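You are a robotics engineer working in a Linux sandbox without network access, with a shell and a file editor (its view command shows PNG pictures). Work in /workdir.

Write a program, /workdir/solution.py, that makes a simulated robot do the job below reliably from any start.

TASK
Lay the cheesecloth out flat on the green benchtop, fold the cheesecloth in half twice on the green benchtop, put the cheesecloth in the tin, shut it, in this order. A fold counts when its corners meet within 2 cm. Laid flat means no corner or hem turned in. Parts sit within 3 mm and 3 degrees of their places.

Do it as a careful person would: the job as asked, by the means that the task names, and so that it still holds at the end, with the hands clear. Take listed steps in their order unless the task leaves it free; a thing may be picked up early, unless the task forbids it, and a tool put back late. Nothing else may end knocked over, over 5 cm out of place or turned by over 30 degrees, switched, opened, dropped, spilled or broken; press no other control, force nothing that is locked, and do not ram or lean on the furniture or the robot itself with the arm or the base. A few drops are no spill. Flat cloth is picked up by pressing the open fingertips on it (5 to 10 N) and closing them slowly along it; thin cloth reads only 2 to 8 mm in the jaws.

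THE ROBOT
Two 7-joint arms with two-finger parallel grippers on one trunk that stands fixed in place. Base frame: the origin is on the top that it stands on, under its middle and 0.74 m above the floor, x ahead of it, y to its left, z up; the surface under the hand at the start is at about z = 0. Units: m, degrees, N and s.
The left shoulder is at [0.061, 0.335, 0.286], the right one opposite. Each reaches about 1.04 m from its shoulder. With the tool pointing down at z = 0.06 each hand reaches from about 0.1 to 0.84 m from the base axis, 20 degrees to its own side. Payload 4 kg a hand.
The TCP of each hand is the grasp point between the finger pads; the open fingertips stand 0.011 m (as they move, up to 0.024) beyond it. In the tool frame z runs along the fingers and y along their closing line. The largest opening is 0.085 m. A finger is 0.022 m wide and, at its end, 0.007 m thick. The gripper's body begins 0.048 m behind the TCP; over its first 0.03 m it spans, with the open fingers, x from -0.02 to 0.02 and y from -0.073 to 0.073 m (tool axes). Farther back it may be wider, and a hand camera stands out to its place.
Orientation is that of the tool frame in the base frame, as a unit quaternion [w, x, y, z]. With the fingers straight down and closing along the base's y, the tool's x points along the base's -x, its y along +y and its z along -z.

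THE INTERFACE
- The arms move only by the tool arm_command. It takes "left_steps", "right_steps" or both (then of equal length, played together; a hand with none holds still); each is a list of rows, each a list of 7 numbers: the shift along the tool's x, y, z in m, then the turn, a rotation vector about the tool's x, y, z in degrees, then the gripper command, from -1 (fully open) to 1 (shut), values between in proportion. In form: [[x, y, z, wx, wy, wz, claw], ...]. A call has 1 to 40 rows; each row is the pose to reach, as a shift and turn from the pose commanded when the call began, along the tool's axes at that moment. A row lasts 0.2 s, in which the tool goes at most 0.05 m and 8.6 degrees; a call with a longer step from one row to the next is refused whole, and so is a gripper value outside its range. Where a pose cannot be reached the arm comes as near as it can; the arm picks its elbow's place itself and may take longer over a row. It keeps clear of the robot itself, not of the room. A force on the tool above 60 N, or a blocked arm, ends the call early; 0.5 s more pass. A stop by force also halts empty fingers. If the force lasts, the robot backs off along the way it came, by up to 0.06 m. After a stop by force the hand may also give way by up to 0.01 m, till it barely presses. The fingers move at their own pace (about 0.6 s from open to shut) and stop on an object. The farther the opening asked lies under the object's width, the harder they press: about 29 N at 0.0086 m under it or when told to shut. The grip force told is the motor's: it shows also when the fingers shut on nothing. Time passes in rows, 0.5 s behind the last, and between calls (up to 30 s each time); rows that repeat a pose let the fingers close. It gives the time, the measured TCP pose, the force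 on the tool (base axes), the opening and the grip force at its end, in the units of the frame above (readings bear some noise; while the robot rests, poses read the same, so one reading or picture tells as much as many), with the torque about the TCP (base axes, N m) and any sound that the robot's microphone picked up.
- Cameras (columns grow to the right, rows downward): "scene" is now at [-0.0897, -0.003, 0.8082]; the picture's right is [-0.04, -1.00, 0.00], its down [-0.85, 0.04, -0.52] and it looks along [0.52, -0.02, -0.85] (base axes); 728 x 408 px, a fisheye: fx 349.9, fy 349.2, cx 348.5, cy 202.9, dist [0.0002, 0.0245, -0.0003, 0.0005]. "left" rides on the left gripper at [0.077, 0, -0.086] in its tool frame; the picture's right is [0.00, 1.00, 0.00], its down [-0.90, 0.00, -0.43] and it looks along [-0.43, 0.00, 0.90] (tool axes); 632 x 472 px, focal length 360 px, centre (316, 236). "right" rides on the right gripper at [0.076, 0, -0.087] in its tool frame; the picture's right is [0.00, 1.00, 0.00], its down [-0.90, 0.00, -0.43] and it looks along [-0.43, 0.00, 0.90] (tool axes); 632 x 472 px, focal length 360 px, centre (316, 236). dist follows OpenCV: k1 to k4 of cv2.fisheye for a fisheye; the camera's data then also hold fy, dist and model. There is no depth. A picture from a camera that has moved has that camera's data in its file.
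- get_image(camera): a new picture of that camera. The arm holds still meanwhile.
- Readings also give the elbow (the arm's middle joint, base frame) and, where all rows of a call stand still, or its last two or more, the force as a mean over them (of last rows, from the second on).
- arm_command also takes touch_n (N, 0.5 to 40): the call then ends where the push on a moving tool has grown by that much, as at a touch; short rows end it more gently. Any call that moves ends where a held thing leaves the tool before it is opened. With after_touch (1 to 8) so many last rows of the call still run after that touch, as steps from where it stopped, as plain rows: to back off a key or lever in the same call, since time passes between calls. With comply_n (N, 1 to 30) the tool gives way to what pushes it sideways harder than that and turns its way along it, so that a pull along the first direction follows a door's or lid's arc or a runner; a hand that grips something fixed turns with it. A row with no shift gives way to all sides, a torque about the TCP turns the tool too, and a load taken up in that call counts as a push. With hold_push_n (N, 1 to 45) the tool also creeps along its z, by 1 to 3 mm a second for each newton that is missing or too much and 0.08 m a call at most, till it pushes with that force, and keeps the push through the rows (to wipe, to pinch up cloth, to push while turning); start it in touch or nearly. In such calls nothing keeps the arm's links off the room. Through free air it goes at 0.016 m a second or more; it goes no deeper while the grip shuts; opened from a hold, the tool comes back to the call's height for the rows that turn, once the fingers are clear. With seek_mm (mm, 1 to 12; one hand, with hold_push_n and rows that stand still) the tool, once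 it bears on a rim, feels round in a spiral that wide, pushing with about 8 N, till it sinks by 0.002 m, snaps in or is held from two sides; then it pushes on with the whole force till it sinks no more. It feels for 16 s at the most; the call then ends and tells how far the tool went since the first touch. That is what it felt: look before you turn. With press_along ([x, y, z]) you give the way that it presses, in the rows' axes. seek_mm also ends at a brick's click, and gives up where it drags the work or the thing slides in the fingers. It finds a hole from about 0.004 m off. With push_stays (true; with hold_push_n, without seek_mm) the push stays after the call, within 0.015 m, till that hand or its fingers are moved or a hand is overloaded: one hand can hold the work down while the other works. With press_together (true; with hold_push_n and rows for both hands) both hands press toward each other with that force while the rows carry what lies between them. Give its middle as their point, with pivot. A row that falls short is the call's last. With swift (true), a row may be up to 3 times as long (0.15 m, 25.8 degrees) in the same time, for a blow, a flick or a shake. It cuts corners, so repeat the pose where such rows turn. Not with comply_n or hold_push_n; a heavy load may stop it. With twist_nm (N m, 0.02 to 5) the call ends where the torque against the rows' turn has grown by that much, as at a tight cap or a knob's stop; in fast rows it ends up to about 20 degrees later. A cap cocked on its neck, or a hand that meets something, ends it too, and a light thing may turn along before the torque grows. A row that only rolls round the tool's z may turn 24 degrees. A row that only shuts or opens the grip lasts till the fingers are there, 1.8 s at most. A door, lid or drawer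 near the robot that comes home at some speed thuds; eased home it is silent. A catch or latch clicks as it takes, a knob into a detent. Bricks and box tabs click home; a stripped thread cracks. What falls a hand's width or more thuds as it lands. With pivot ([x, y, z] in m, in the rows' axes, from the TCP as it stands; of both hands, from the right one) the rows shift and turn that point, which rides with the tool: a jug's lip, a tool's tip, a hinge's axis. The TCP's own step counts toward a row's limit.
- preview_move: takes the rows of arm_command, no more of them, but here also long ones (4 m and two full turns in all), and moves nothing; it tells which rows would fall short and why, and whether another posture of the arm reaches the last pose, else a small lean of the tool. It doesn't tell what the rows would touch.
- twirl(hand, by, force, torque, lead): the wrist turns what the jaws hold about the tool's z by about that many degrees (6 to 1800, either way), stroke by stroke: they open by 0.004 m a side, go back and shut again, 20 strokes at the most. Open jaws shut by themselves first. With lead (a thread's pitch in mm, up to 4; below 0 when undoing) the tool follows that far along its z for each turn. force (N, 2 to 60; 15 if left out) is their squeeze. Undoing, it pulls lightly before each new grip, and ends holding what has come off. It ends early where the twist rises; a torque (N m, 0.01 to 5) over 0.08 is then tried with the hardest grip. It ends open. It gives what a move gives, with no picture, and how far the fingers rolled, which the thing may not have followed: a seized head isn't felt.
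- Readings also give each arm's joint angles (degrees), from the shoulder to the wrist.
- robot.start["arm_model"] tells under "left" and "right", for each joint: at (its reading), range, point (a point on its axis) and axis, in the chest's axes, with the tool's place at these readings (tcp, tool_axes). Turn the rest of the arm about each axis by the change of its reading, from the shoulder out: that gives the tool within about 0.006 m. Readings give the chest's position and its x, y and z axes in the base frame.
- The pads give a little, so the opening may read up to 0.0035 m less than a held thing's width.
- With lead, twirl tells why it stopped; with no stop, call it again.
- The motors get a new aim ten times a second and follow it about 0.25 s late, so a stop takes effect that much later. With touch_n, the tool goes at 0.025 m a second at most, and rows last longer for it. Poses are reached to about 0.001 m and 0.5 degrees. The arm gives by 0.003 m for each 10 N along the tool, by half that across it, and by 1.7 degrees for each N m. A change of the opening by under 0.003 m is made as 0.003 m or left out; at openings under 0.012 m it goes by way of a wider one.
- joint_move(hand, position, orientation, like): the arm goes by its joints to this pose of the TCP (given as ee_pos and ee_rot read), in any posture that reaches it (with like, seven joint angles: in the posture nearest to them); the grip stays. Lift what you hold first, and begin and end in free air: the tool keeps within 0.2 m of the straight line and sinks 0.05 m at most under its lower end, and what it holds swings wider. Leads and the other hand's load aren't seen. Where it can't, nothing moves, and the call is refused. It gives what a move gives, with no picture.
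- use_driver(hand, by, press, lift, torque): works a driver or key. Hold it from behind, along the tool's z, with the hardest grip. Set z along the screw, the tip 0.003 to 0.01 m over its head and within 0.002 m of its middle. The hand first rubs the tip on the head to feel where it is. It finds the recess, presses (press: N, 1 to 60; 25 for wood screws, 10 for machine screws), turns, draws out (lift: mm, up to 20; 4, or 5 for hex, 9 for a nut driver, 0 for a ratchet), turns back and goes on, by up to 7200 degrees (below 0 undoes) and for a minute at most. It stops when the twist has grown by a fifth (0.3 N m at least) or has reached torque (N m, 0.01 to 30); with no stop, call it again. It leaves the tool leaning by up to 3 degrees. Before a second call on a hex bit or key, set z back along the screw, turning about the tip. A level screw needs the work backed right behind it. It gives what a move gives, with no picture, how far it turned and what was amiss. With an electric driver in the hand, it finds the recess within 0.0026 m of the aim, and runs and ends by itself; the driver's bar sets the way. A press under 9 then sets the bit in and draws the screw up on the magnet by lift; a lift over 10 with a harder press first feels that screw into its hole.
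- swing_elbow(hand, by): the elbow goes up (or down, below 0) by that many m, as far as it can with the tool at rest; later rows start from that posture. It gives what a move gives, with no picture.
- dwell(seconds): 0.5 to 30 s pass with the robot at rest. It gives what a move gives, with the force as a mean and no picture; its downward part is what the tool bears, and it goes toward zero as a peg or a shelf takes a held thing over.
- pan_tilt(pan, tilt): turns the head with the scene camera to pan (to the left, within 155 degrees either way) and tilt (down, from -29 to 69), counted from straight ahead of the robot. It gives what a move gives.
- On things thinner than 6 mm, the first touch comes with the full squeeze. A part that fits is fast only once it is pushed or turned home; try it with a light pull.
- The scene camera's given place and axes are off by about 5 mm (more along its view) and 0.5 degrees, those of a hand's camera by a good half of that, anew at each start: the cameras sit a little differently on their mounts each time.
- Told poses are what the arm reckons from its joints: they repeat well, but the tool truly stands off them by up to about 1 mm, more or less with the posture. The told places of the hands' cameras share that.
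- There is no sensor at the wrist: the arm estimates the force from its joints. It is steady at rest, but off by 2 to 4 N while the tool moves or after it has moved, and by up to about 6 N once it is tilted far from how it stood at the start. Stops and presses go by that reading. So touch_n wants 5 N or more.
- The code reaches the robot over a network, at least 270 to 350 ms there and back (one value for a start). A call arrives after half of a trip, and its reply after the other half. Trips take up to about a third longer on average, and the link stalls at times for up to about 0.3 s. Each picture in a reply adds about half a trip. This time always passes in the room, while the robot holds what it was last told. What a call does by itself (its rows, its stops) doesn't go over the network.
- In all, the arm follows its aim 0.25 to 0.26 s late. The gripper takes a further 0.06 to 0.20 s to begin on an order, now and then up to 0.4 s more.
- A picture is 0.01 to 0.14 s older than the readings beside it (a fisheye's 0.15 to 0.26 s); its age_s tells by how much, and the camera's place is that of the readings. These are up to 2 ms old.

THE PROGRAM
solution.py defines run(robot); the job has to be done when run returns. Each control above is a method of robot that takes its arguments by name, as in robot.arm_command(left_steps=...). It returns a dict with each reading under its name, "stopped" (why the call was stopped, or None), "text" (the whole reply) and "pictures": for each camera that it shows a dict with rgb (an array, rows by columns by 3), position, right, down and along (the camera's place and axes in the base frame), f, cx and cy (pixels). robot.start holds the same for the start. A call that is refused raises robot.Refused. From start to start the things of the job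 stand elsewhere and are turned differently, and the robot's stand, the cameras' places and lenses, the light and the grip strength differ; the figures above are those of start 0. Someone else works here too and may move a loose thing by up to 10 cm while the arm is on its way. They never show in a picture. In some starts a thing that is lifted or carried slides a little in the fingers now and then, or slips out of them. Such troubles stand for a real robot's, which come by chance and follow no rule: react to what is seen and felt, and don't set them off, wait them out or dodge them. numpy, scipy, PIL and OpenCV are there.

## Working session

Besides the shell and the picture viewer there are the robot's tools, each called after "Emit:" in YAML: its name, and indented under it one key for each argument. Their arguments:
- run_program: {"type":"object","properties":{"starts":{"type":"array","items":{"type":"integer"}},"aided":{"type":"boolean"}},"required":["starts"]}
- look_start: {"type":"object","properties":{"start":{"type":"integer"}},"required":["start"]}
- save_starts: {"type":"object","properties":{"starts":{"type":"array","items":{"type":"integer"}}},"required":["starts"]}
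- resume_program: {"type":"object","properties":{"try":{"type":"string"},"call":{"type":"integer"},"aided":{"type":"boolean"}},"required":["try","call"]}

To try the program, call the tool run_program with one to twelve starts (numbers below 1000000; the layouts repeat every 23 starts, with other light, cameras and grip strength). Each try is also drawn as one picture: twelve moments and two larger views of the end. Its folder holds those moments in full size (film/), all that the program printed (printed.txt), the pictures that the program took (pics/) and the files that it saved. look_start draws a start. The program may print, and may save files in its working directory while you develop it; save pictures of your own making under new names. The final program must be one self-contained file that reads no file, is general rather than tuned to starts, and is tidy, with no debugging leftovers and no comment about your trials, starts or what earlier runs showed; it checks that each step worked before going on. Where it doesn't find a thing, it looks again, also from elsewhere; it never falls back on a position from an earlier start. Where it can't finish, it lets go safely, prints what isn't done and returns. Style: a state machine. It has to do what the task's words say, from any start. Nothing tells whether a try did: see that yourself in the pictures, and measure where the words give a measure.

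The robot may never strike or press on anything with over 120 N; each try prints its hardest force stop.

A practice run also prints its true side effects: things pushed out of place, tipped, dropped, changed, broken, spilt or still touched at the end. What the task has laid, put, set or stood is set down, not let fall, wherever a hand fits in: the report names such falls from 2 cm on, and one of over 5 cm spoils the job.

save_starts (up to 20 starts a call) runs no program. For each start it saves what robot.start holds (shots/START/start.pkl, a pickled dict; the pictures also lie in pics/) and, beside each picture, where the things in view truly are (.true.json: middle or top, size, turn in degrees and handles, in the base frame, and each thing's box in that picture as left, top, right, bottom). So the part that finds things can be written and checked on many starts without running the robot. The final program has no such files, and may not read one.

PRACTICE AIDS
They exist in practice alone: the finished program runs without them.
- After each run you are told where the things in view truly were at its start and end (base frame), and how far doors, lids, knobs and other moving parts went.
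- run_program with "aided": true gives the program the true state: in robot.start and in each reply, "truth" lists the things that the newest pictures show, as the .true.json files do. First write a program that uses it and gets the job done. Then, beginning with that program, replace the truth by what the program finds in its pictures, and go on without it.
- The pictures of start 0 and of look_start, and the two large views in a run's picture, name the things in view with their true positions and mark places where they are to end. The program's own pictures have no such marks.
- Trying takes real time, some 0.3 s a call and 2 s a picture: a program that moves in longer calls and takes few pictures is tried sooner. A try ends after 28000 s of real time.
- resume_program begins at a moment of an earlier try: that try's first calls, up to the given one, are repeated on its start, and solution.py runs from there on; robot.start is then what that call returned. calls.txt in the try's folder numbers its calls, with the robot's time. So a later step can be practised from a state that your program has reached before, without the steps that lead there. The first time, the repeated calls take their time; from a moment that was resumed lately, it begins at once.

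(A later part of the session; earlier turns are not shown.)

```bash
cd /workdir; cat src/4_job.py
```

```text
# ---------------------------------------------------------------- the job

FLAT, HALF = (0.338, 0.368), (0.16, 0.192)
# Openings of the shut jaws: on nothing, and on both layers of a double hem
EMPTY, BOTH_LAYERS = 0.0006, (0.005, 0.0085)
# How far the top corner may seem from the one under it, after one fold and after two
STRIP_GAP, PACKET_GAP = 0.013, 0.017
STEPS = ("lay the cloth flat", "fold it once", "fold it again", "put it in the tin", "shut the tin")


class Job:
    """The state machine: each state is a method that returns the next one, or None at the end."""

    VISITS = {"survey": 14, "make_room": 10, "inspect": 200, "unfold": 12, "spread": 80, "check_flat": 60, "iron": 50,
              "fold_once": 20, "check_strip": 80, "fold_again": 40, "change_ends": 30, "check_packet": 20, "slide": 20, "stow": 12,
              "check_tin": 20, "take_out": 8, "bring_lid": 16, "shut": 10, "check_lid": 10, "finish": 2}

    def __init__(self, robot):
        self.robot = robot
        self.arms = Arms(robot)
        self.eyes = Eyes(robot, self.arms)
        self.dice = np.random.default_rng(0)
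        self.visits = Counter()
        self.done = 0
        self.folds = []
        self.place = self.cloth = self.corners = self.expected = self.sliding = None
        self.flaws, self.ironings, self.ends_tried = [], 0, []
        self.last_held, self.held_a_hem = None, False
        self.best_area, self.stalls = 0.0, 0

    def run(self):
        state = self.survey
        while state:
            name = state.__name__
            self.visits[name] += 1
            try:
                if self.visits[name] > self.VISITS[name]:
                    raise Stuck(f"'{name}' was tried too often")
                state = state()
            except (Setback, self.robot.Refused) as trouble:
                print(f"{name}: {trouble}")
                self.let_go()
                state = self.after(trouble)
            except Stuck as trouble:
                self.let_go()
                print(f"Stopped, as {trouble}. Not done: {', '.join(STEPS[self.done:])}.")
                return

    def after(self, trouble):
        """The state that looks at things anew after a setback."""
        if isinstance(trouble, Lost) or (self.place is None and self.done < 4):
            return self.survey
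        return self.bring_lid if self.done >= 4 else self.inspect

    # ------------------------------------------------------------ states

    def survey(self):
        eyes = self.eyes
        eyes.survey()
        if self.done >= 4:
            return self.bring_lid
        self.place, self.cloth = None, eyes.search_cloth()
        if eyes.hand is None:
            eyes.calibrate()
        eyes.tin, _ = eyes.measure(eyes.tin, False, eyes.hand)
        return self.make_room

    def make_room(self):
        """Choose where to spread the cloth, and move the lid aside if it lies there."""
        eyes = self.eyes
        heap = [bounding_rectangle(self.cloth.outline)] if self.cloth else []
        for place in workplaces(eyes)[::2]:
            free = clearance(place.outline(), eyes.lid.outline()) > LID_ROOM
            move = None if free else lid_move(eyes, [square(place.centre, place.yaw, CLOTH + 2 * LID_ROOM), *heap])
            if free or move:
                if move:
                    self.move_lid(*move, heap)
                self.place = place
                self.expected = (self.cloth.centre, place.yaw) if self.cloth else None
                return self.inspect
        raise Stuck("there is no room to lay the cloth flat")

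    def inspect(self):
        """Look at the cloth: is it a flat square, a strip that has been folded once, a packet, or none of these?"""
        self.cloth = self.look_at_cloth()
        if self.cloth is None:
            return self.check_tin
        shapes = ((FLAT, FLAT, self.check_flat), (FLAT, HALF, self.check_strip), (HALF, HALF, self.check_packet))
        for count, (long_side, short_side, check) in enumerate(shapes[:len(self.folds) + 1]):
            self.corners = self.cloth.shaped(long_side, short_side)
            if self.corners is not None and depth_inside(self.eyes.bench, self.corners).min() > 0:
                self.folds = self.folds[:count]
                return check
        return self.start_over()

    def unfold(self):
        """A packet that has turned out badly is opened by the top one of its loose corners."""
        tip = max(self.cloth.tips(), key=lambda tip: tip.xy @ sum(self.folds))
        self.folds = []
        options = [(pinch.cost, hand, pinch) for hand in HANDS for pinch in tip_pinches(hand, tip, 0, True)
                   if pinch.cost < 1 and fingers_fit(pinch, self.eyes)]
        if not options:
            return self.spread
        self.expected, self.last_held = (self.place.centre, self.place.yaw), None
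        self.pull_out(*min(options, key=lambda option: option[0])[1:])
        return self.inspect

    def spread(self):
        """Hang the cloth up by two tips and lay it down; tips that were hidden come out that way.

        Chance has the more say in the choice of tips the longer the cloth has not come out any wider.
        """
        self.stalls = 0 if self.cloth.area > self.best_area + 0.008 else self.stalls + 1
        self.best_area, self.ironings = max(self.best_area, self.cloth.area), 0
        layered = 0.36 < self.cloth.area / CLOTH ** 2 < 0.62

        def was_held(tip):
            return self.last_held is not None and np.linalg.norm(self.last_held - tip.xy, axis=1).min() < 0.07

        def bias(start, end):
            known = (-1.0 if self.held_a_hem else 1.5) if was_held(start) and was_held(end) else 0.0
            return known + 0.1 * min(self.stalls, 4) * self.dice.standard_normal()

        def top_only(tip):
            if was_held(tip):
                return layered and self.held_a_hem
            return layered and self.stalls > 0 and 65 < tip.opening < 130 and self.dice.random() < 0.7

        grip = best_hem_grip(self.cloth, self.place, self.eyes, bias, top_only)
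        self.expected, self.last_held, self.held_a_hem = (self.place.centre, self.place.yaw), None, False
        if grip is None or self.stalls % 6 == 5:
            self.pull_out(*self.single_pinch())
        else:
            self.pinch(grip[0])
            self.lay(grip[1])
        return self.inspect

    def check_flat(self):
        """See whether the cloth lies without a ridge, and with no corner or hem turned in."""
        self.flaws = self.cloth.flaws(self.corners)
        if len(self.cloth.creases(0.006)) > 300 or (self.flaws and self.ironings >= 2):
            return self.start_over()
        if self.flaws:
            return self.iron
        self.done, self.best_area = 1, 0.0
        return self.fold_once

    def iron(self):
        """Stroke turned corners and hems outward."""
        self.ironings += 1
        for edge, outward in self.flaws:
            options = [(stroke.cost + length(edge - SHOULDER[hand][:2]), hand, stroke) for hand in HANDS
                       for stroke in strokes_at(hand, edge, outward, 0.055 if self.folds else 0.072)
                       if stroke.cost < 1 and fingers_fit(stroke, self.eyes)]
            if options:
                _, hand, stroke = min(options, key=lambda option: option[0])
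                self.approach({hand: stroke.pose.but(xy=stroke.anchor, gap=0.0)})
                self.stroke({hand: stroke})
        return self.inspect

    def fold_once(self):
        fold = first_fold(self.corners, direction(self.place.yaw), self.eyes)
        if fold.cost == math.inf:
            return self.start_over()
        self.pinch(fold.pinches)
        self.fold_over(fold, FIRST)
        return self.inspect

    def check_strip(self):
        """See whether the corners meet at both ends of the strip."""
        loose = self.folds[0]
        self.flaws = self.cloth.flaws(self.corners)
        for aside in (leftward(loose), -leftward(loose)):
            corner = max(self.corners, key=lambda point: point @ (loose + aside))
            if self.eyes.corner_gap(corner, unit(loose + aside)) > (STRIP_GAP if self.ironings else 0.0085):
                self.flaws.append((corner - 0.014 * aside, heading(loose)))
        if self.flaws:
            return self.iron if self.ironings < 2 else self.start_over()
        self.done = 2
        return self.fold_again

    def fold_again(self):
        """Fold from an end only where the jaws hold both of its layers; else let it go and try the other end."""
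        def best(corners):
            return second_fold(corners, self.folds[0], self.eyes, self.ends_tried)

        fold = best(self.corners)[1]
        if fold.cost == math.inf:
            return self.make_way(lambda corners: best(corners)[0])
        (hand, pinch), = fold.pinches.items()
        self.pinch(fold.pinches)
        if BOTH_LAYERS[0] - 0.0001 * self.visits["fold_once"] < self.arms.opening(hand) < BOTH_LAYERS[1]:
            self.fold_over(fold, SECOND)
            return self.inspect
        self.unpinch(hand, pinch, -fold.across)
        if not self.ends_tried:
            self.ends_tried.append(fold.across)
            return self.change_ends
        self.folds, self.done = [], 0
        return self.inspect

    def change_ends(self):
        """Find the corners of the strip anew, by its tips, since the end that has been pinched is dented."""
        cloth = self.cloth = self.look_at_cloth()
        if cloth is None:
            return self.inspect
        loose, ahead = self.folds[0], self.ends_tried[0]
        dented, fresh, closed = map(cloth.tip_toward, (loose - ahead, loose + ahead, ahead - loose))
        self.corners = anticlockwise([dented, fresh, closed, closed + dented - fresh])
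        if (abs(length(fresh - dented) - CLOTH) > 0.025 or not HALF[0] < length(fresh - closed) < HALF[1]
                or self.eyes.corner_gap(dented, unit(loose - ahead)) > STRIP_GAP):
            return self.start_over()
        return self.fold_again

    def check_packet(self):
        """See whether the top corner of the packet meets the others."""
        outward = unit(sum(self.folds))
        if self.eyes.corner_gap(max(self.corners, key=lambda point: point @ outward), outward) > PACKET_GAP:
            return self.start_over()
        self.done = 3
        return self.stow

    def slide(self):
        """Press on the middle of the folded cloth and slide it, as it is, to where the arms can go on with it."""
        arms, (hand, pose, by) = self.arms, self.sliding
        self.approach({hand: pose})
        arms.move(Leg({hand: pose}, 0.015))
        arms.send([arms.all([hand])] * 4, hold_push_n=6)
        self.expected = pose.xy + by, heading(self.folds[-1])
        self.last_held = self.last_held + by
        shares = np.linspace(0, 1, round(length(by) / 0.006) + 1)[1:]
        arms.send([{hand: arms.pose[hand].shifted(by * share)} for share in shares], hold_push_n=6)
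        arms.lift([hand], 0.05)
        return self.change_ends if self.ends_tried else self.inspect

    def stow(self):
        """Hang the packet up by its loose corners and draw it down into the tin."""
        cost, hand, pinch, path, way = plan_stowing(self.corners, sum(self.folds), self.eyes)
        if cost == math.inf:
            return self.make_way(lambda corners: plan_stowing(corners, sum(self.folds), self.eyes)[0])
        self.pinch({hand: pinch})
        held, inward = self.arms.pose[hand].but(lean=(0.0, 0.0)), direction(pinch.inward)
        self.carry(Leg({hand: held.shifted(0.04 * inward, z=path[0].z / 2)}, 0.02),
                   Leg({hand: eased(hand, held.shifted(0.1 * inward, z=path[0].z), False)[1]}, 0.02),
                   Leg({hand: path[0]}, 0.025, arc=True), Leg({hand: path[0]}, rows=3))
        self.carry(*(Leg({hand: pose}, 0.015) for pose in path[1:]))
        self.unpinch(hand, pinch, way)
        return self.check_tin

    def check_tin(self):
        """See whether the folded cloth lies inside the tin."""
        eyes = self.eyes
        eyes.tin, view = eyes.measure(eyes.tin, False, eyes.hand)
        self.cloth = find_cloth_in_tin(view, eyes.tin)
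        if self.cloth is None:
            self.expected = None
            return self.inspect
        if len(self.folds) == 2 and self.cloth.shaped(HALF, HALF) is not None:
            self.done = 4
            return self.bring_lid
        return self.take_out

    def take_out(self):
        """The cloth lies in the tin, but not folded: back onto the benchtop with it."""
        self.folds, self.done, self.best_area = [], 0, 0.0
        hand, tin = self.eyes.hand, self.eyes.tin
        spots = square(tin.centre, tin.yaw, 0.12)
        anchor = min([*spots, *(spots + np.roll(spots, 1, axis=0)) / 2, tin.centre], key=lambda spot: length(spot - self.cloth.centre))
        self.expected = self.place.centre, self.place.yaw
        self.pull_out(hand, min(pinches_at(hand, anchor, tin.yaw, TOP_LAYER), key=lambda pinch: pinch.cost))
        return self.inspect

    def bring_lid(self):
        """Get the lid onto the benchtop within reach of the hand at the tin."""
        eyes = self.eyes
        on_tin = clearance(eyes.lid.outline(), eyes.tin.outline()) < 0.005
        effort = max(lid_grip(eyes.hand, eyes.lid, self.seat())[0], viewpoint(eyes.hand, eyes.lid.centre, LID_PLATE + 0.42, eyes.lid.yaw, 90.0)[0])
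        if not on_tin and effort < 0.5 + 0.05 * self.visits["bring_lid"]:
            return self.shut
        move = lid_move(eyes, [], eyes.hand)
        if move is None:
            raise Stuck("the lid is out of reach")
        self.move_lid(*move, [])
        return self.check_tin if on_tin else self.bring_lid

    def shut(self):
        """Measure the tin and the lid with the same camera, and lower the one into the other."""
        eyes, hand = self.eyes, self.eyes.hand
        eyes.tin, _ = eyes.measure(eyes.tin, False, hand)
        eyes.lid, _ = eyes.measure(eyes.lid, True, hand)
        if lid_grip(hand, eyes.lid, self.seat())[0] > 1.5:
            return self.bring_lid
        self.carry_lid(hand, self.seat(), TIN_RIM + 0.01)
        return self.check_lid

    def check_lid(self):
        """See whether the lid sits level, low and square in the tin."""
        eyes, seat = self.eyes, self.seat()
        lid = eyes.lid = eyes.measure(eyes.lid, True, eyes.hand)[0]
        if (length(lid.centre - seat.centre) > 0.008 or abs(wrap(lid.yaw - seat.yaw, 90)) > 3
                or lid.z > seat.z + 0.0035 or lid.tilt() > 1.2):
            raise Setback("the lid does not sit in the tin")
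        self.done = 5
        return self.finish

    def finish(self):
        with suppress(Setback):
            self.arms.travel({hand: rest_pose(hand) for hand in HANDS})
        print("Done: the cloth is folded twice and lies in the shut tin.")

    # ------------------------------------------------------------ handling the cloth

    def look_at_cloth(self):
        """The cloth as a hand camera sees it from above, or None where it is not on the benchtop."""
        eyes, cloth = self.eyes, None
        for attempt in range(4):
            if self.expected is None:
                cloth = eyes.search_cloth()
                if cloth is None:
                    return None
                self.expected = cloth.centre, self.place.yaw
            centre, yaw = self.expected
            height = (0.6, 0.5, 0.42)[len(self.folds)] if attempt == 0 else 0.62
            view = eyes.look_down(centre, height, yaw, 180.0)
            if eyes.boxes_moved(view):
                raise Lost("the tin or the lid has moved")
            cloth = eyes.cloth_in(view, centre, 0.36, 0.001)
            if cloth and (cloth.whole or attempt >= 2):
                return cloth
            if cloth:
                a, b, c, _ = bounding_rectangle(cloth.outline)
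                self.expected = (a + c) / 2, heading(min(b - a, c - b, key=length))
            else:
                self.expected = None
        return cloth

    def approach(self, poses):
        """Bring these hands over their poses, and the other one out of the way."""
        idle = {hand: rest_pose(hand) for hand in HANDS if hand not in poses}
        self.arms.travel({**idle, **{hand: pose.but(z=0.065) for hand, pose in poses.items()}})

    def pinch(self, pinches):
        """Press the open fingers on the cloth, close them along it, and make sure that they hold it."""
        arms = self.arms
        grip = min((pinch.grip for pinch in pinches.values()), key=lambda grip: grip.push)
        self.approach({hand: pinch.pose for hand, pinch in pinches.items()})
        arms.move({hand: pinch.pose.but(z=0.001 if grip.rock else 0.006) for hand, pinch in pinches.items()}, touch=14)
        if max(arms.pose[hand].z for hand in pinches) > 0.035:
            raise Setback("the fingers met something above the cloth")
        arms.send([arms.all(pinches)] * (5 if grip.rock else 4), hold_push_n=grip.push)
        arms.send([{hand: pinch.closing(arms.pose[hand], share) for hand, pinch in pinches.items()}
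                   for share in (*np.linspace(0, 1, 9 if grip.rock else 5)[1:], 1.0)], hold_push_n=grip.push)
        arms.move(Leg({hand: arms.pose[hand].but(z=arms.pose[hand].z + 0.02, lean=pinch.untilted() if grip.rock else arms.pose[hand].lean)
                       for hand, pinch in pinches.items()}, 0.01 if grip.rock else 0.04), within=1.0)
        if min(map(arms.opening, pinches)) < EMPTY:
            raise Setback("the fingers closed on nothing")

    def carry(self, *legs):
        """Move with a load, which must stay in the fingers."""
        hands = {hand for leg in legs for hand in leg.poses}
        if not self.arms.move(*legs, watch=True) or min(map(self.arms.opening, hands)) < EMPTY:
            raise Setback("the load slipped out of the fingers")

    def release(self, hands, sweep, slide=0.0, height=0.04):
        """Open the fingers, sliding meanwhile, and sweep on to tip the pleat that they held outward."""
        opened = {hand: pose.shifted(slide) for hand, pose in self.arms.all(hands, gap=max(0.03, 2 * length(slide))).items()}
        swept = {hand: pose.shifted(sweep) for hand, pose in opened.items()}
        self.arms.move(Leg(opened, rows=3), Leg(swept, 0.008), {hand: pose.but(z=height) for hand, pose in swept.items()})

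    def unpinch(self, hand, pinch, outward):
        """Undo a pinch: the inner finger pins the cloth while the outer one draws the pleat out."""
        pose, gap = self.arms.pose[hand], pinch.grip.bite
        if pose.z > 0.016:
            self.arms.move(Leg({hand: pose.but(z=0.01)}, 0.01))
        self.open_along({hand: replace(pinch, pose=pose.shifted(outward * gap / 2, gap=gap), anchor=pose.xy)})
        self.arms.lift([hand], 0.07)

    def smooth_hem(self, holds, outward):
        """Iron the pleats out of the hem that the hands have just let go of at these poses."""
        strokes = {}
        for hand, pose in holds.items():
            options = strokes_at(hand, pose.xy + (BITE + 0.004) * outward, heading(outward), STROKE.bite)
            stroke = min(options, key=lambda option: abs(option.pose.yaw - pose.yaw))
            if abs(stroke.pose.yaw - pose.yaw) < 45 and stroke.cost < 1 and fingers_fit(stroke, self.eyes):
                strokes[hand] = stroke
        if strokes:
            self.stroke(strokes)

    def stroke(self, strokes):
        """Press the shut fingers on the cloth and open them so that only the outer one moves."""
        shut = {hand: stroke.pose.but(xy=stroke.anchor, gap=0.0) for hand, stroke in strokes.items()}
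        self.arms.move(Leg({hand: pose.but(z=0.04) for hand, pose in shut.items()}, rows=3),
                       Leg({hand: pose.but(z=0.007 + 0.002 * len(self.folds) ** 2) for hand, pose in shut.items()}, 0.015))
        self.open_along(strokes)
        self.arms.lift(strokes, 0.04)

    def open_along(self, strokes):
        arms = self.arms
        arms.send([arms.all(strokes)] * 4, hold_push_n=STROKE.push)
        arms.send([{hand: arms.pose[hand].shifted((stroke.pose.xy - stroke.anchor) * share, gap=stroke.pose.gap * share,
                                                  z=arms.pose[hand].z - retreat(stroke.pose.gap * share))
                    for hand, stroke in strokes.items()} for share in (*np.linspace(0.125, 1, 8), 1.0)], hold_push_n=STROKE.push)

    def lay(self, yaws):
        """Hang the cloth up, draw it taut between the hands, and lay it down away from the robot."""
        arms, place = self.arms, self.place

        def poses(span, stage):
            return {hand: place.holding(hand, span, yaws[hand], stage)[1] for hand in HANDS}

        def held_span():
            return length(arms.pose["left"].xy - arms.pose["right"].xy)

        top = place.stages()[0]
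        room = min(clearance(place.outline(), box.outline()) for box in (self.eyes.tin, self.eyes.lid))
        widest = next((span for span in np.arange(min(WIDEST_HOLD, CLOTH + 2 * room - 0.06), CLOTH, -0.02)
                       if all(place.holding(hand, span, yaws[hand], top)[0] < 0.8 for hand in HANDS)), CLOTH)
        self.carry(Leg(arms.all(z=0.1), 0.025))
        if held_span() < NARROWEST_HOLD:
            apart = unit(arms.pose["left"].xy - arms.pose["right"].xy) * (NARROWEST_HOLD - held_span()) / 2
            if not arms.move(Leg({hand: arms.pose[hand].shifted(SIDE[hand] * apart) for hand in HANDS}, 0.004), touch=8):
                self.open_and_rise(["right"], 0.04, 0.03)
                arms.travel({"right": rest_pose("right")})
                return self.trail("left")
        self.carry(Leg(poses(np.clip(held_span() - 0.008, NARROWEST_HOLD, widest), top), 0.03))
        span = widest if arms.move(Leg(poses(widest, top), 0.004), touch=6) else held_span() - 0.006
        a_hem = span < CLOTH - 0.005
        self.carry(*(Leg(poses(span, stage), 0.025 if stage[0] else 0.01)
                     for stage in place.stages(HEM_DROP if a_hem else DIAGONAL_DROP)))
        holds = arms.all()
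        self.last_held = np.array([pose.xy for pose in holds.values()])
        self.release(HANDS, 0.02 * direction(place.yaw))
        if a_hem:
            self.smooth_hem(holds, direction(place.yaw))

    def single_pinch(self):
        """A hand and a good tip for it alone, or else the middle of the cloth."""
        options = [(pinch.cost - tip.merit + 0.2 * self.dice.standard_normal(), hand, pinch) for tip in self.cloth.tips()
                   for hand in HANDS for pinch in tip_pinches(hand, tip, 0, self.stalls % 2 == 1)]
        options += [(pinch.cost + 2, hand, pinch) for hand in HANDS for inward in (0, 90)
                    for pinch in pinches_at(hand, self.cloth.centre, inward, TOP_LAYER)]
        options = [option for option in options if option[2].cost < 1.2 and fingers_fit(option[2], self.eyes)]
        if not options:
            raise Stuck("the cloth is out of reach")
        return min(options, key=lambda option: option[0])[1:]

    def pull_out(self, hand, pinch):
        """Hang the cloth up by one point and trail it slantwise over the workplace."""
        self.pinch({hand: pinch})
        self.trail(hand)

    def trail(self, hand):
        middle = easiest_yaw(hand, self.place.centre)
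        yaw = float(np.clip(self.arms.pose[hand].yaw, middle - 90, middle + 90))
        path = [eased(hand, Pose(self.place.point(ahead, SIDE[hand] * left), z, yaw, 0.0), z < 0.1)[1]
                for ahead, left, z in ((-0.13, -0.15, 0.40), (0.0, 0.0, 0.2), (0.1, 0.13, 0.04), (0.12, 0.15, 0.008))]
        self.carry(Leg({hand: eased(hand, self.arms.pose[hand].but(z=0.3, lean=(0.0, 0.0)), False)[1]}, 0.03),
                   Leg({hand: path[0]}, 0.03, arc=True), *(Leg({hand: pose}, 0.025) for pose in path[1:]))
        self.release([hand], 0.02 * direction(self.place.yaw))

    def fold_over(self, fold, style):
        """Carry the pinched hem over, so high that the cloth hangs and drags nothing along."""
        self.folds.append(fold.across)
        self.expected, self.ironings, self.ends_tried = (fold.outline.mean(axis=0), heading(fold.across)), 0, []
        self.last_held, self.held_a_hem = fold.outline[2:], len(self.folds) == 1
        starts = self.arms.all(fold.pinches)
        self.carry(*(Leg({hand: between(starts[hand], top, share).but(z=z) for hand, top in fold.tops.items()}, 0.02)
                     for share, z in ((0.35, 0.48 * style.height), (1.0, style.height))),
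                   *(Leg({hand: between(fold.tops[hand], goal, share).but(z=z + 0.0002 * length(goal.lean))
                          for hand, goal in fold.goals.items()}, step)
                     for share, z, step in ((0.6, 0.48 * style.height, 0.02), (0.94, style.rest + 0.012, 0.02), (1.0, style.rest, 0.007))))
        self.release(list(fold.pinches), style.sweep * fold.across, style.slide * fold.across)

    def make_way(self, cost_there):
        """The state that goes on where the next step cannot be done as the folded cloth lies."""
        self.sliding = plan_sliding(self.corners, cost_there, self.eyes)
        return self.slide if self.sliding else self.start_over()

    def start_over(self):
        """The state that begins to lay the cloth flat anew."""
        self.done = 0
        if len(self.folds) == 2 and self.cloth.area < 0.4 * CLOTH ** 2:
            return self.unfold
        self.folds = []
        return self.spread

    # ------------------------------------------------------------ handling the lid

    def seat(self):
        """The lid as it lies in the shut tin."""
        return replace(self.eyes.tin, size=LID, z=TIN_RIM + LID_PLATE - LID_PLUG, slope=(0.0, 0.0))

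    def move_lid(self, hand, spot, obstacles):
        """Put the lid on a free spot, carrying it no higher than the things on the way demand."""
        eyes = self.eyes
        eyes.lid, _ = eyes.measure(eyes.lid, True, hand)
        _, start, end = lid_grip(hand, eyes.lid, spot)
        free = all(clearance(outline, other) > 0.005 for _, outline in lid_way(hand, eyes.lid, start, end)
                   for other in (eyes.tin.outline(), *obstacles))
        self.carry_lid(hand, spot, 0.015 if free else 0.075)

    def carry_lid(self, hand, goal, height):
        """Take the lid by its knob, carry it with its underside at that height, and set it down at the goal."""
        arms, eyes = self.arms, self.eyes
        _, start, end = lid_grip(hand, eyes.lid, goal)
        arms.travel({hand: start.but(z=start.z + 0.042)})
        if not arms.move({hand: start}, touch=14):
            raise Setback("the fingers met something at the knob")
        arms.move(Leg({hand: start.but(gap=KNOB + 0.01)}), Leg({hand: start.but(gap=0.0)}, rows=2))
        if abs(arms.opening(hand) - KNOB) > 0.004:
            raise Setback("the knob is not between the fingers")
        start, end = start.but(gap=0.0), end.but(gap=0.0)
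        above = max(end.z - goal.z + LID_PLATE + height, start.z + 0.012)
        try:
            self.carry(Leg({hand: start.but(z=above)}, 0.015),
                       *(Leg({hand: pose.but(z=above)}, 0.025) for pose, _ in lid_way(hand, eyes.lid, start, end)[1:]),
                       Leg({hand: end.but(z=min(above, end.z + 0.014))}, 0.015, rows=3))
        except Setback:
            eyes.lid = replace(eyes.lid, centre=arms.pose[hand].xy, yaw=eyes.lid.yaw + arms.pose[hand].yaw - start.yaw)
            raise
        eyes.lid = goal
        arms.move(Leg({hand: end.but(z=end.z - 0.001)}, 0.003), touch=20)
        self.open_and_rise([hand], 0.075, 0.1)

    # ------------------------------------------------------------ letting go

    def open_and_rise(self, hands, gap, by):
        self.arms.move(Leg(self.arms.all(hands, gap=gap), rows=2), within=1.0)
        self.arms.lift(hands, by)

    def let_go(self):
        """Lower whatever the hands hold until it rests, open them and lift them clear."""
        arms = self.arms
        try:
            for hand in HANDS:
                if arms.gap[hand] == 0 and arms.opening(hand) > EMPTY and arms.pose[hand].z > 0.015:
                    arms.move({hand: arms.pose[hand].but(z=min(arms.pose[hand].z, 0.12))}, within=1.0)
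                    arms.move({hand: arms.pose[hand].but(z=0.012)}, touch=14, within=1.0)
            for hand in HANDS:
                if arms.pose[hand].z < 0.13 or arms.gap[hand] == 0:
                    self.open_and_rise([hand], max(arms.gap[hand], arms.opening(hand) + 0.03), max(0.0, 0.13 - arms.pose[hand].z))
        except (Setback, self.robot.Refused) as trouble:
            print(f"letting go: {trouble}")


def run(robot):
    Job(robot).run()
```

```bash
cd /workdir; cat dev/9_dev.py; cat dev/lab3.py; cat dev/variant.py; cat dev/n.sh; cat dev/build.sh
```

```text
# ================================================================ development only
import os, time, traceback, json, pickle
_log = open("log.txt", "w")
def say(*a): print(*a, file=_log, flush=True)
def _r(a, n=3): return np.round(np.asarray(a, float), n).tolist()
def claim(name):
    for i in range(1000):
        try: os.mkdir('/tmp/claim_%s_%d' % (name, i)); return i
        except FileExistsError: pass
class Spy:
    def __init__(s, robot): s.r = robot; s.start = robot.start; s.Refused = robot.Refused; s.truth = {}; s.t = 0; s.n = 0; s.keep(robot.start)
    def keep(s, r):
        s.t = r.get("t", s.t)
        for a in r.get("truth", []) or []:
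            old = s.truth.get(a["name"])
            if old and a["name"] == "tin" and length(np.subtract(old["centre"], a["centre"])) > 0.0025: say("  TINMOVED", old["centre"], a["centre"])
            s.truth[a["name"]] = a
    def __getattr__(s, name):
        def call(**k):
            try: r = getattr(s.r, name)(**k)
            except s.Refused as e: say("    REFUSED", name, k.get("hand"), e); raise
            s.keep(r); s.n += 1
            if name == "arm_command":
                hs = [h for h in HANDS if h + "_steps" in k]
                say("    #%d t=%.1f rows=%d" % (s.n, r["t"], len(k[hs[0] + "_steps"])), {a: b for a, b in k.items() if "steps" not in a} or "", (r["stopped"] or "")[:70],
                    *[(h[0], _r(r[h + "_ee_pos"]), _r(r[h + "_force"], 0), r[h + "_opening"], [round(r[h + "_joint angles"][q]) for q in (0, 1, 2)]) for h in hs], *[l[:200] for l in r["text"].split("\n") if "out of reach" in l or "short" in l])
            else: say("    #%d" % s.n, name, {a: _r(b) if isinstance(b, list) else b for a, b in k.items()})
            return r
        return call
def cloth_truth():
    c = SPY.truth.get("cheesecloth")
    return c and {k: c.get(k) for k in ("own_corners", "lies_open", "top_z")}
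def wrap_method(cls, name, before=None, after=None):
    old = getattr(cls, name)
    def new(self, *a, **k):
        if before: before(self, *a, **k)
        r = old(self, *a, **k)
        if after: after(self, r, *a, **k)
        return r
    new.__name__ = name; setattr(cls, name, new)
_shots = [0]
def draw_cloth(cloth, tag, marks=()):
    im = np.exp(np.dstack([cloth.seen.light + cloth.seen.not_red - cloth.seen.not_blue, cloth.seen.light + cloth.seen.not_red + 0.27, cloth.seen.light])) * 90
    im = np.ascontiguousarray(np.uint8(np.clip(im * cloth.seen.valid[..., None], 0, 255))); g = cloth.grid
    pt = lambda p: tuple(map(int, g.cells(p)))
    for t in cloth.tips()[:8]: cv2.circle(im, pt(t.xy), int(4 + 8 * max(0, t.merit)), (0, 255, 255), 1)
    c = cloth_truth()
    for p in (c["own_corners"] if c else []): cv2.drawMarker(im, pt(p[:2]), (0, 0, 255), cv2.MARKER_CROSS, 9, 1)
    for h, p in marks:
        d = direction(p.inward) * p.pose.gap / 2; cv2.line(im, pt(p.pose.xy - d), pt(p.pose.xy + d), (255, 0, 0) if h == "left" else (255, 255, 0), 3)
    im = np.ascontiguousarray(im[::-1, ::-1].transpose(1, 0, 2)); k = (len(im) - 560) // 2
    cv2.imwrite("v%02d_%s.png" % (_shots[0], tag), im[k:-k, k:-k] if k > 0 else im)
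def describe(cloth):
    try:
        q = cloth.corners()
        say("  SHAPE area %.4f whole %s sides %s blunt %s wavy %.4f creases %d corners %s" % (cloth.area, cloth.whole, _r([length(b - a) for a, b in sides(q)], 4), _r(cloth.blunting(q)), cloth.waviness(q), len(cloth.creases(0.006)), _r(q)))
    except Exception as e: say("  SHAPE area %.4f" % cloth.area, e)
    say("  TRUE", json.dumps(cloth_truth()))
def after_look(job, cloth):
    _shots[0] += 1
    if cloth:
        describe(cloth); draw_cloth(cloth, "cloth")
        pickle.dump(dict(outline=cloth.outline, truth=cloth_truth(), bench=job.eyes.bench, tin=vars(job.eyes.tin), lid=vars(job.eyes.lid), place=vars(job.place), folds=job.folds,
                         origin=cloth.grid.origin, step=cloth.grid.step, values=np.float16(cloth.seen.values), valid=cloth.seen.valid), open("c%02d.pkl" % _shots[0], "wb"))
def after_measure(eyes, r, box, is_lid, hand):
    b = r[0]; t = SPY.truth.get("blue tin lid" if is_lid else "tin")
    say("  BOX", "lid" if is_lid else "tin", hand, _r(b.centre, 4), "z %.4f tilt %.2f" % (b.z, b.tilt()), t and ("err", _r((b.centre - t["centre"][:2]) * 1000, 1), round(wrap(b.yaw - t["yaw"], 90), 2), "true", t["centre"], t.get("tilt")))
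def after_tin(job, r):
    _shots[0] += 1
    if job.cloth: describe(job.cloth); draw_cloth(job.cloth, "tin")
for _n in Job.VISITS: wrap_method(Job, _n, before=lambda job, _n=_n: say("STATE", _n, "t=%.1f" % SPY.t, "real=%.0f" % (time.time() - T0)))
wrap_method(Job, "look_at_cloth", after=after_look)
wrap_method(Job, "check_tin", after=after_tin)
wrap_method(Job, "pinch", before=lambda job, p, *a: (draw_cloth(job.cloth, "cloth", p.items()), say("  PINCH", [(h, _r(x.anchor), round(x.inward), round(x.pose.yaw), _r(x.pose.lean, 0), round(x.cost, 2), x.grip is TOP_LAYER) for h, x in p.items()])))
wrap_method(Job, "release", before=lambda job, *a, **k: say("  HELD", json.dumps(cloth_truth())))
wrap_method(Job, "make_room", after=lambda job, r: say("  PLACE", job.place, "bench", _r(job.eyes.bench), "mount", {h: _r(m, 4) for h, m in job.eyes.mount.items()}, "lid", job.eyes.lid, SPY.truth.get("green benchtop")))
wrap_method(Eyes, "measure", after=after_measure)
_print = print
def print(*a, **k):
    if "file" not in k: say("PRINT", *a)
    else: _print(*a, **k)
def run(robot):
    global SPY, T0
    SPY, T0 = Spy(robot), time.time()
    exec(open("/workdir/dev/variant.py").read(), globals())
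    try: globals().get("experiment", lambda r: Job(r).run())(SPY)
    except Exception: say("CRASH", traceback.format_exc())
    say("END t=%.1f real=%.0f" % (SPY.t, time.time() - T0), json.dumps(cloth_truth()), SPY.truth.get("blue tin lid"), SPY.truth.get("tin"))
def setup(robot, run):
    """A job as it stood in that earlier try, from its log."""
    text = open("/workdir/runs/%s/log.txt" % run).read(); line = [l for l in text.split("\n") if "PLACE" in l][-1]
    job = Job(robot); e = job.eyes; array = np.array
    job.place = eval(re.search(r"Workplace\(.*?run_up=[\d.]+\)", line).group(0)); e.bench = np.array(eval(re.search(r"bench (\[\[.*?\]\])", line).group(1)))
    e.mount = {h: np.array(m) for h, m in eval(re.search(r"mount (\{.*?\})", line).group(1)).items()}; e.hand = list(e.mount)[0]
    e.lid = eval(re.search(r"lid (Box\(.*?slope=.*?\)\))", line).group(1))
    t = [a for a in json.load(open("/workdir/shots/%d/pics/000_scene.true.json" % (int(run.split("start")[1]) % 23)))["things"] if a["name"] == "tin"][0]
    e.tin = Box(np.array(t["centre"][:2]), t["yaw"], TIN, TIN_RIM); job.expected = job.place.centre, job.place.yaw
    return job
def _vary(name, **choices):
    """Before each visit of that state, set these globals to the next of their choices."""
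    count = [0]
    def before(job, *a):
        k = _k + count[0]; count[0] += 1; kw = {}
        for key, values in choices.items():
            kw[key] = values[k % len(values)]; k //= len(values)
        flat = {}
        for key, value in kw.items(): flat.update(value if isinstance(value, dict) else {key: value})
        for key, value in flat.items():
            if key in globals(): globals()[key] = value
            else:
                o = {"fold_once": FIRST, "fold_again": SECOND, "stow": CORNERS}[name]
                setattr(o.grip if key in Grip.__annotations__ and name != "stow" else o, key, value)
        say("  VARY", name, flat)
    wrap_method(Job, name, before=before)
def stop_at(*names, real=900):
    def before(job, *a, _n=None):
        if _n in names or time.time() - T0 > real: raise Stuck("enough")
    for n in Job.VISITS: wrap_method(Job, n, before=lambda job, _n=n: before(job, _n=_n))
wrap_method(Job, "release", after=lambda job, *a, **k: say("  RELEASED", json.dumps(cloth_truth())))
wrap_method(Job, "pinch", after=lambda job, r, p, *a: say("  OPENING", *["%.1f" % (1000 * job.arms.opening(h)) for h in p]))
def close_up(job, corner, inward, tag, z=0.0):
    """A close picture of a corner, for the checks."""
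    with suppress(Setback):
        view = job.eyes.look_down(corner + 0.008 * inward, 0.21 + z, heading(inward), 45.0)
        pickle.dump(dict(rgb=view.lens["rgb"], lens={k: v for k, v in view.lens.items() if k != "rgb"}, position=view.position, axes=view.axes, bench=view.bench_colour, corner=corner, corners=job.corners, inward=inward, folds=job.folds, tag=tag, truth=cloth_truth()), open("k%03d.pkl" % SPY.n, "wb"))
        say("  CLOSE", SPY.n, tag, json.dumps(cloth_truth()))
def _K():
    c = cloth_truth()
    if not c: return "K?"
    c = np.array(c["own_corners"]); D = c[:, None] - c[None]; return "K%d/%d" % (1000 * np.linalg.norm(D, axis=2).max(), 1000 * np.linalg.norm(D[..., :2], axis=2).max())
def keep_view(view, tag, **more):
    pickle.dump(dict(rgb=view.lens["rgb"], lens={k: v for k, v in view.lens.items() if k != "rgb"}, position=view.position, axes=view.axes, bench=view.bench_colour, tag=tag, truth=cloth_truth(), **more), open("k%03d.pkl" % SPY.n, "wb"))
_last_view = [None]
wrap_method(Eyes, "view", after=lambda eyes, view, camera: _last_view.__setitem__(0, view))
def after_gap(eyes, gap, corner, outward):
    c = cloth_truth(); n = 2 if not c or c["lies_open"] > 0.38 else 4; k = ""
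    if c:
        t = np.array(c["own_corners"]); t = t[np.argsort(np.linalg.norm(t[:, :2] - corner, axis=1))[:n]]; D = t[:, None] - t[None]
        k = "K%d/%d" % (1000 * np.linalg.norm(D, axis=2).max(), 1000 * np.linalg.norm(D[..., :2], axis=2).max())
    keep_view(_last_view[0], "f1" if n == 2 else "f2", corner=corner, inward=-outward); say("  GAP", SPY.n, "D%d" % (1000 * gap), k)
wrap_method(Eyes, "corner_gap", after=after_gap)
def begin(robot, run, n=2):
    job = setup(robot, run); job.eyes.boxes_moved = lambda v: False
    last = [d for d in (pickle.load(open(f, "rb")) for f in sorted(__import__("glob").glob("/workdir/runs/%s/c*.pkl" % run))) if len(d["folds"]) == n][0]
    job.folds = list(last["folds"]); job.expected = last["outline"].mean(axis=0), heading(job.folds[-1]); job.eyes.tin = Box(**last["tin"]); job.eyes.lid = Box(**last["lid"])
    look(job); return job
def look(job):
    job.cloth = job.look_at_cloth(); job.corners = job.cloth.corners(); job.expected = job.cloth.centre, job.expected[1]
def layers(job):
    c = np.array(cloth_truth()["own_corners"]); o = c[:, :2].mean(axis=0); u, v = job.folds[1], job.folds[0]
    return _K() + " " + " ".join("(%d %d %d)" % (1000 * (p[:2] - o) @ u, 1000 * (p[:2] - o) @ v, 1000 * p[2]) for p in c)
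def mark(job, tag, *cams):
    for c in cams: job.eyes.view(c)
    say("  NOTE", tag, SPY.n, layers(job))
def drag_side(job, grip, k=1, share=0.5, over=0.07):
    arms, eyes = job.arms, job.eyes; u = job.folds[k]; other = job.folds[1 - k]; tin = eyes.tin
    a, b = sorted(sorted(job.corners, key=lambda q: q @ u)[:2], key=lambda q: -q @ other)
    u = leftward(unit(b - a)) * np.sign(leftward(b - a) @ u); edge = a + share * (b - a)
    way = max((direction(tin.yaw + 90 * i) for i in range(4)), key=lambda w: w @ (tin.centre - edge)); turn = wrap(heading(-way) - heading(u))
    end = CLOTH / 4 - grip.bite + 0.012; options = []
    for hand in HANDS:
        for p in pinches_at(hand, edge + grip.bite * u, heading(u), grip):
            path = [eased(hand, Pose(tin.centre + ahead * way, z, p.pose.yaw + turn, 0.0))
                    for ahead, z in ((-0.17, over), (-0.11, over), (-0.06, 0.03), (-0.02, 0.02), (end - 0.01, 0.018), (end, 0.012))]
            options.append((total([p.cost, max(c for c, _ in path)]) + abs(turn) / 500, hand, p, [q for _, q in path]))
    cost, hand, p, path = min(options, key=lambda o: o[0]); say("  PLAN", cost, hand, turn)
    mark(job, "before"); job.pinch({hand: p}); mark(job, "pinched", hand)
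    job.carry(Leg({hand: between(arms.pose[hand], path[0], 0.5).but(z=0.04)}, 0.015), Leg({hand: path[0]}, 0.015)); mark(job, "rim")
    job.carry(*(Leg({hand: q}, 0.015) for q in path[1:3])); mark(job, "over", "scene")
    job.carry(*(Leg({hand: q}, 0.012) for q in path[3:])); mark(job, "in", "scene")
    job.release([hand], 0.012 * way, 0.0 * way, 0.07); mark(job, "released")
    job.check_tin(); mark(job, "end")
def strip(robot):
    job = begin(robot, "096_start333", 1); job.corners = job.cloth.shaped(FLAT, HALF); return job
def fold_two(job, tries=4):
    for k in range(tries):
        fold = second_fold(job.corners, job.folds[0], job.eyes)[1]; (hand, pinch), = fold.pinches.items()
        job.pinch(fold.pinches); job.eyes.view(hand)
        if 0.0052 < job.arms.opening(hand) < 0.008 or k == tries - 1: break
        job.unpinch(hand, pinch, -fold.across); look(job)
    job.fold_over(fold, SECOND); look(job); mark(job, "folded")
def twist(job, by, turn, gap=0.07, push=6):
    arms = job.arms; mid = job.corners.mean(axis=0)
    def cost(hand, yaw): return total([strain(hand, Pose(mid + by * s, 0.008, yaw + turn * s, gap)) for s in (0, 0.5, 1)])
    hand, yaw = min(((h, y) for h in HANDS for y in yaw_choices(h, mid, heading(job.folds[-1]) + 45, 90)), key=lambda o: cost(*o))
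    pose = Pose(mid, 0.009 - retreat(gap), yaw, gap); job.approach({hand: pose}); arms.move(Leg({hand: pose}, 0.015))
    arms.send([arms.all([hand])] * 4, hold_push_n=push); now = arms.pose[hand]
    n = math.ceil(max(length(by) / 0.008, abs(turn) / 6))
    arms.send([{hand: now.shifted(by * s, yaw=now.yaw + turn * s)} for s in np.linspace(0, 1, n + 1)[1:]], hold_push_n=push)
    arms.lift([hand], 0.05)
    job.folds = [direction(heading(f) + turn) for f in job.folds]; job.expected = mid + by, heading(job.folds[-1]); look(job)
    say("  NOTE slid", _r(job.corners.mean(axis=0) - mid - by), round(wrap(heading(job.corners[1] - job.corners[0]) - heading(job.folds[0]), 90)), layers(job))
exec(open("/workdir/dev/lab3.py").read(), globals())
def experiment(robot):
    job = strip(robot)
    for k in range(5):
        fold = second_fold(job.corners, job.folds[0], job.eyes)[1]; (hand, pinch), = fold.pinches.items()
        job.pinch(fold.pinches); job.eyes.view(hand); job.unpinch(hand, pinch, -fold.across); look(job); say("  NOTE", _r(np.array(cloth_truth()["own_corners"]) * 1000, 0))
    fold_two(job, 1)
    twist(job, np.array([0.0, 0.03]), 150); twist(job, np.array([0.05, 0.03]), -150, 0.05)
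#!/bin/bash
d=$(ls -d /workdir/runs/* | tail -1); echo $d; grep -h "NOTE\|OPENING\|PLAN\|PRINT\|CRASH\|Error\|TINMOVED\|^END\|GAP\|line " $d/log.txt | cut -c1-${1:-150}; ls $d/pics | grep png | tr '\n' ' '
#!/bin/bash
cd /workdir; if [ "$1" = final ]; then cat src/[1-4]_*.py > solution.py; else cat src/[1-4]_*.py dev/9_dev.py > solution.py; fi; python3 -m py_compile solution.py && wc -l solution.py
```

```bash
cd /workdir; cat dev/g2.py; cat dev/kk.py; ls runs | tail -60 | tr '\n' ' '; grep -n "stopped\|force\|OPENING" runs/099*/log.txt | cut -c1-220 | head -30
```

```text
import glob,re,json,sys,numpy as np
# per fold 2: offsets of the four layers (bottom, second, third, top) in (along fold 2, toward loose edge, z)
def tr(l): return np.array(json.loads(l[l.index('{"own'):])['own_corners'])
for run in sys.argv[1].split(','):
  for d in sorted(glob.glob('/workdir/runs/%s_start*'%run), key=lambda s:int(s.split('start')[-1])):
    L=open(d+'/log.txt').read().split('\n'); flat=None; last=None
    for i,l in enumerate(L):
        if l.startswith('  TRUE') and 'own' in l: last=tr(l)
        if l.startswith('STATE fold_once'):
            flat=last
            try: held1=tr(next(x for x in L[i:i+16] if x.startswith('  RELEASED')))
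            except StopIteration: continue
            mv=np.linalg.norm(held1[:,:2]-flat[:,:2],axis=1)>0.2
        if l.startswith('STATE fold_again'):
            s=last; seg=L[i+1:]; seg=seg[:next((k for k,x in enumerate(seg) if x.startswith('STATE')),len(seg))]
            op=[x.split()[1] for x in seg if x.startswith('  OPENING')]; vary=[x[7:] for x in seg if x.startswith('  VARY')]
            try: h=tr(next(x for x in seg if x.startswith('  HELD'))); r=tr(next(x for x in seg if x.startswith('  RELEASED')))
            except StopIteration: print(d[-11:],'no release',op); continue
            m2=np.linalg.norm(r[:,:2]-s[:,:2],axis=1)>0.15
            try: order=[np.flatnonzero(a&b)[0] for a,b in ((~mv,~m2),(mv,~m2),(mv,m2),(~mv,m2))]
            except IndexError: print(d[-11:],'odd',op); continue
            u=(s[~m2].mean(0)-s[m2].mean(0))[:2]; u/=np.linalg.norm(u); v=np.array([-u[1],u[0]]); v*=np.sign(v@(flat[~mv].mean(0)-flat[mv].mean(0))[:2])
            o=r[order[:2],:2].mean(0); f=lambda c:' '.join('(%4d%4d%3d)'%(1000*(p[:2]-o)@u,1000*(p[:2]-o)@v,1000*p[2]) for p in c)
            D=r[:,None]-r[None]; pre=(s[order[3]]-s[order[2]])[:2]; sh=(o-s[order[:2],:2].mean(0))
            print('%-12s'%d.split('/')[-1].replace('start',''),'%-10s'%','.join(op),'pre(%3d%3d)'%(-1000*pre@u,1000*pre@v),'base(%3d%3d)'%(1000*sh@u,1000*sh@v),'held',f(h[order[2:]]),'| end',f(r[order]),'K%d/%d'%(1000*np.linalg.norm(D,axis=2).max(),1000*np.linalg.norm(D[...,:2],axis=2).max()),*vary)
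import glob,re,json,sys,numpy as np
AB={'spread':'s','unfold':'U','iron':'i','slide':'>','take_out':'OUT','shut':'shut','finish':'FIN','survey':'sv','make_room':'','bring_lid':'bl'}
for d in sorted(glob.glob('/workdir/runs/%s_start*'%sys.argv[1]), key=lambda s:int(s.split('start')[-1])):
    out=[]
    for l in open(d+'/log.txt'):
        if l.startswith('STATE'):
            st=l.split()[1]
            if AB.get(st): out.append(AB[st])
        if l.startswith('  OPENING') and st in('fold_once','fold_again','stow'): out.append({'fold_once':'F1','fold_again':'F2','stow':'ST'}[st]+('' if st=='fold_once' else '['+','.join(l.split()[1:])+']'))
        if l.startswith('  GAP'): out.append(''.join(l.split()[2:]))
        if l.startswith('  NOTE pat'): out.append('pat('+','.join(l.split()[3:]).replace('K','')+')')
        if l.startswith('  NOTE') and st=='stow' and l.split()[1] in('down','unpinched'): out.append(l.split()[1][0]+l.split()[2])
        if l.startswith('PRINT') or l.startswith('CRASH') or 'TINMOVED' in l: out.append('<'+l.strip().replace('PRINT ','').replace('Stopped, as ','').replace('the load slipped out of the fingers','slip').replace('the fingers closed on nothing','empty').split('. Not')[0].split('Done:')[0][:56]+'>')
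        if l.startswith('END'): out.append(' '.join(l.split()[1:3]))
    print(d.split('start')[-1]+':',re.sub(r'\bs( s\b)+',lambda m:'s%d'%m.group(0).count('s'),' '.join(out)))
084_start8 085_start20 086_start0 086_start1 086_start10 086_start11 086_start2 086_start3 086_start4 086_start5 086_start6 086_start7 086_start8 086_start9 087_start1 087_start12 087_start13 087_start14 087_start15 087_start16 087_start17 087_start18 087_start19 087_start20 087_start21 087_start22 088_start23 088_start24 088_start27 088_start29 088_start295 088_start34 088_start36 088_start37 088_start39 088_start43 088_start44 088_start45 089_start20 090_start20 091_start20 092_start20 093_start19 094_start19 095_start19 096_start322 096_start324 096_start325 096_start326 096_start327 096_start328 096_start329 096_start330 096_start332 096_start333 096_start335 096_start336 097_start333 098_start333 099_start333 14:  OPENING 6.3
29:    #21 t=296.4 rows=9 {'hold_push_n': 22} stopped in row 7 (left hand): the force on the tool passed its limit a ('l', [0.31, 0.177, 0.026], [0.0, 1.0, 0.0], 0.0111, [26, 32, 0])
31:  OPENING 11.1
49:  OPENING 4.8
67:  OPENING 3.2
82:    #59 t=372.3 rows=9 {'hold_push_n': 22} stopped in row 5 (left hand): the force on the tool passed its limit a ('l', [0.309, 0.203, 0.026], [2.0, 2.0, -0.0], 0.0155, [21, 32, -3])
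84:  OPENING 15.1
102:  OPENING 3.2
```

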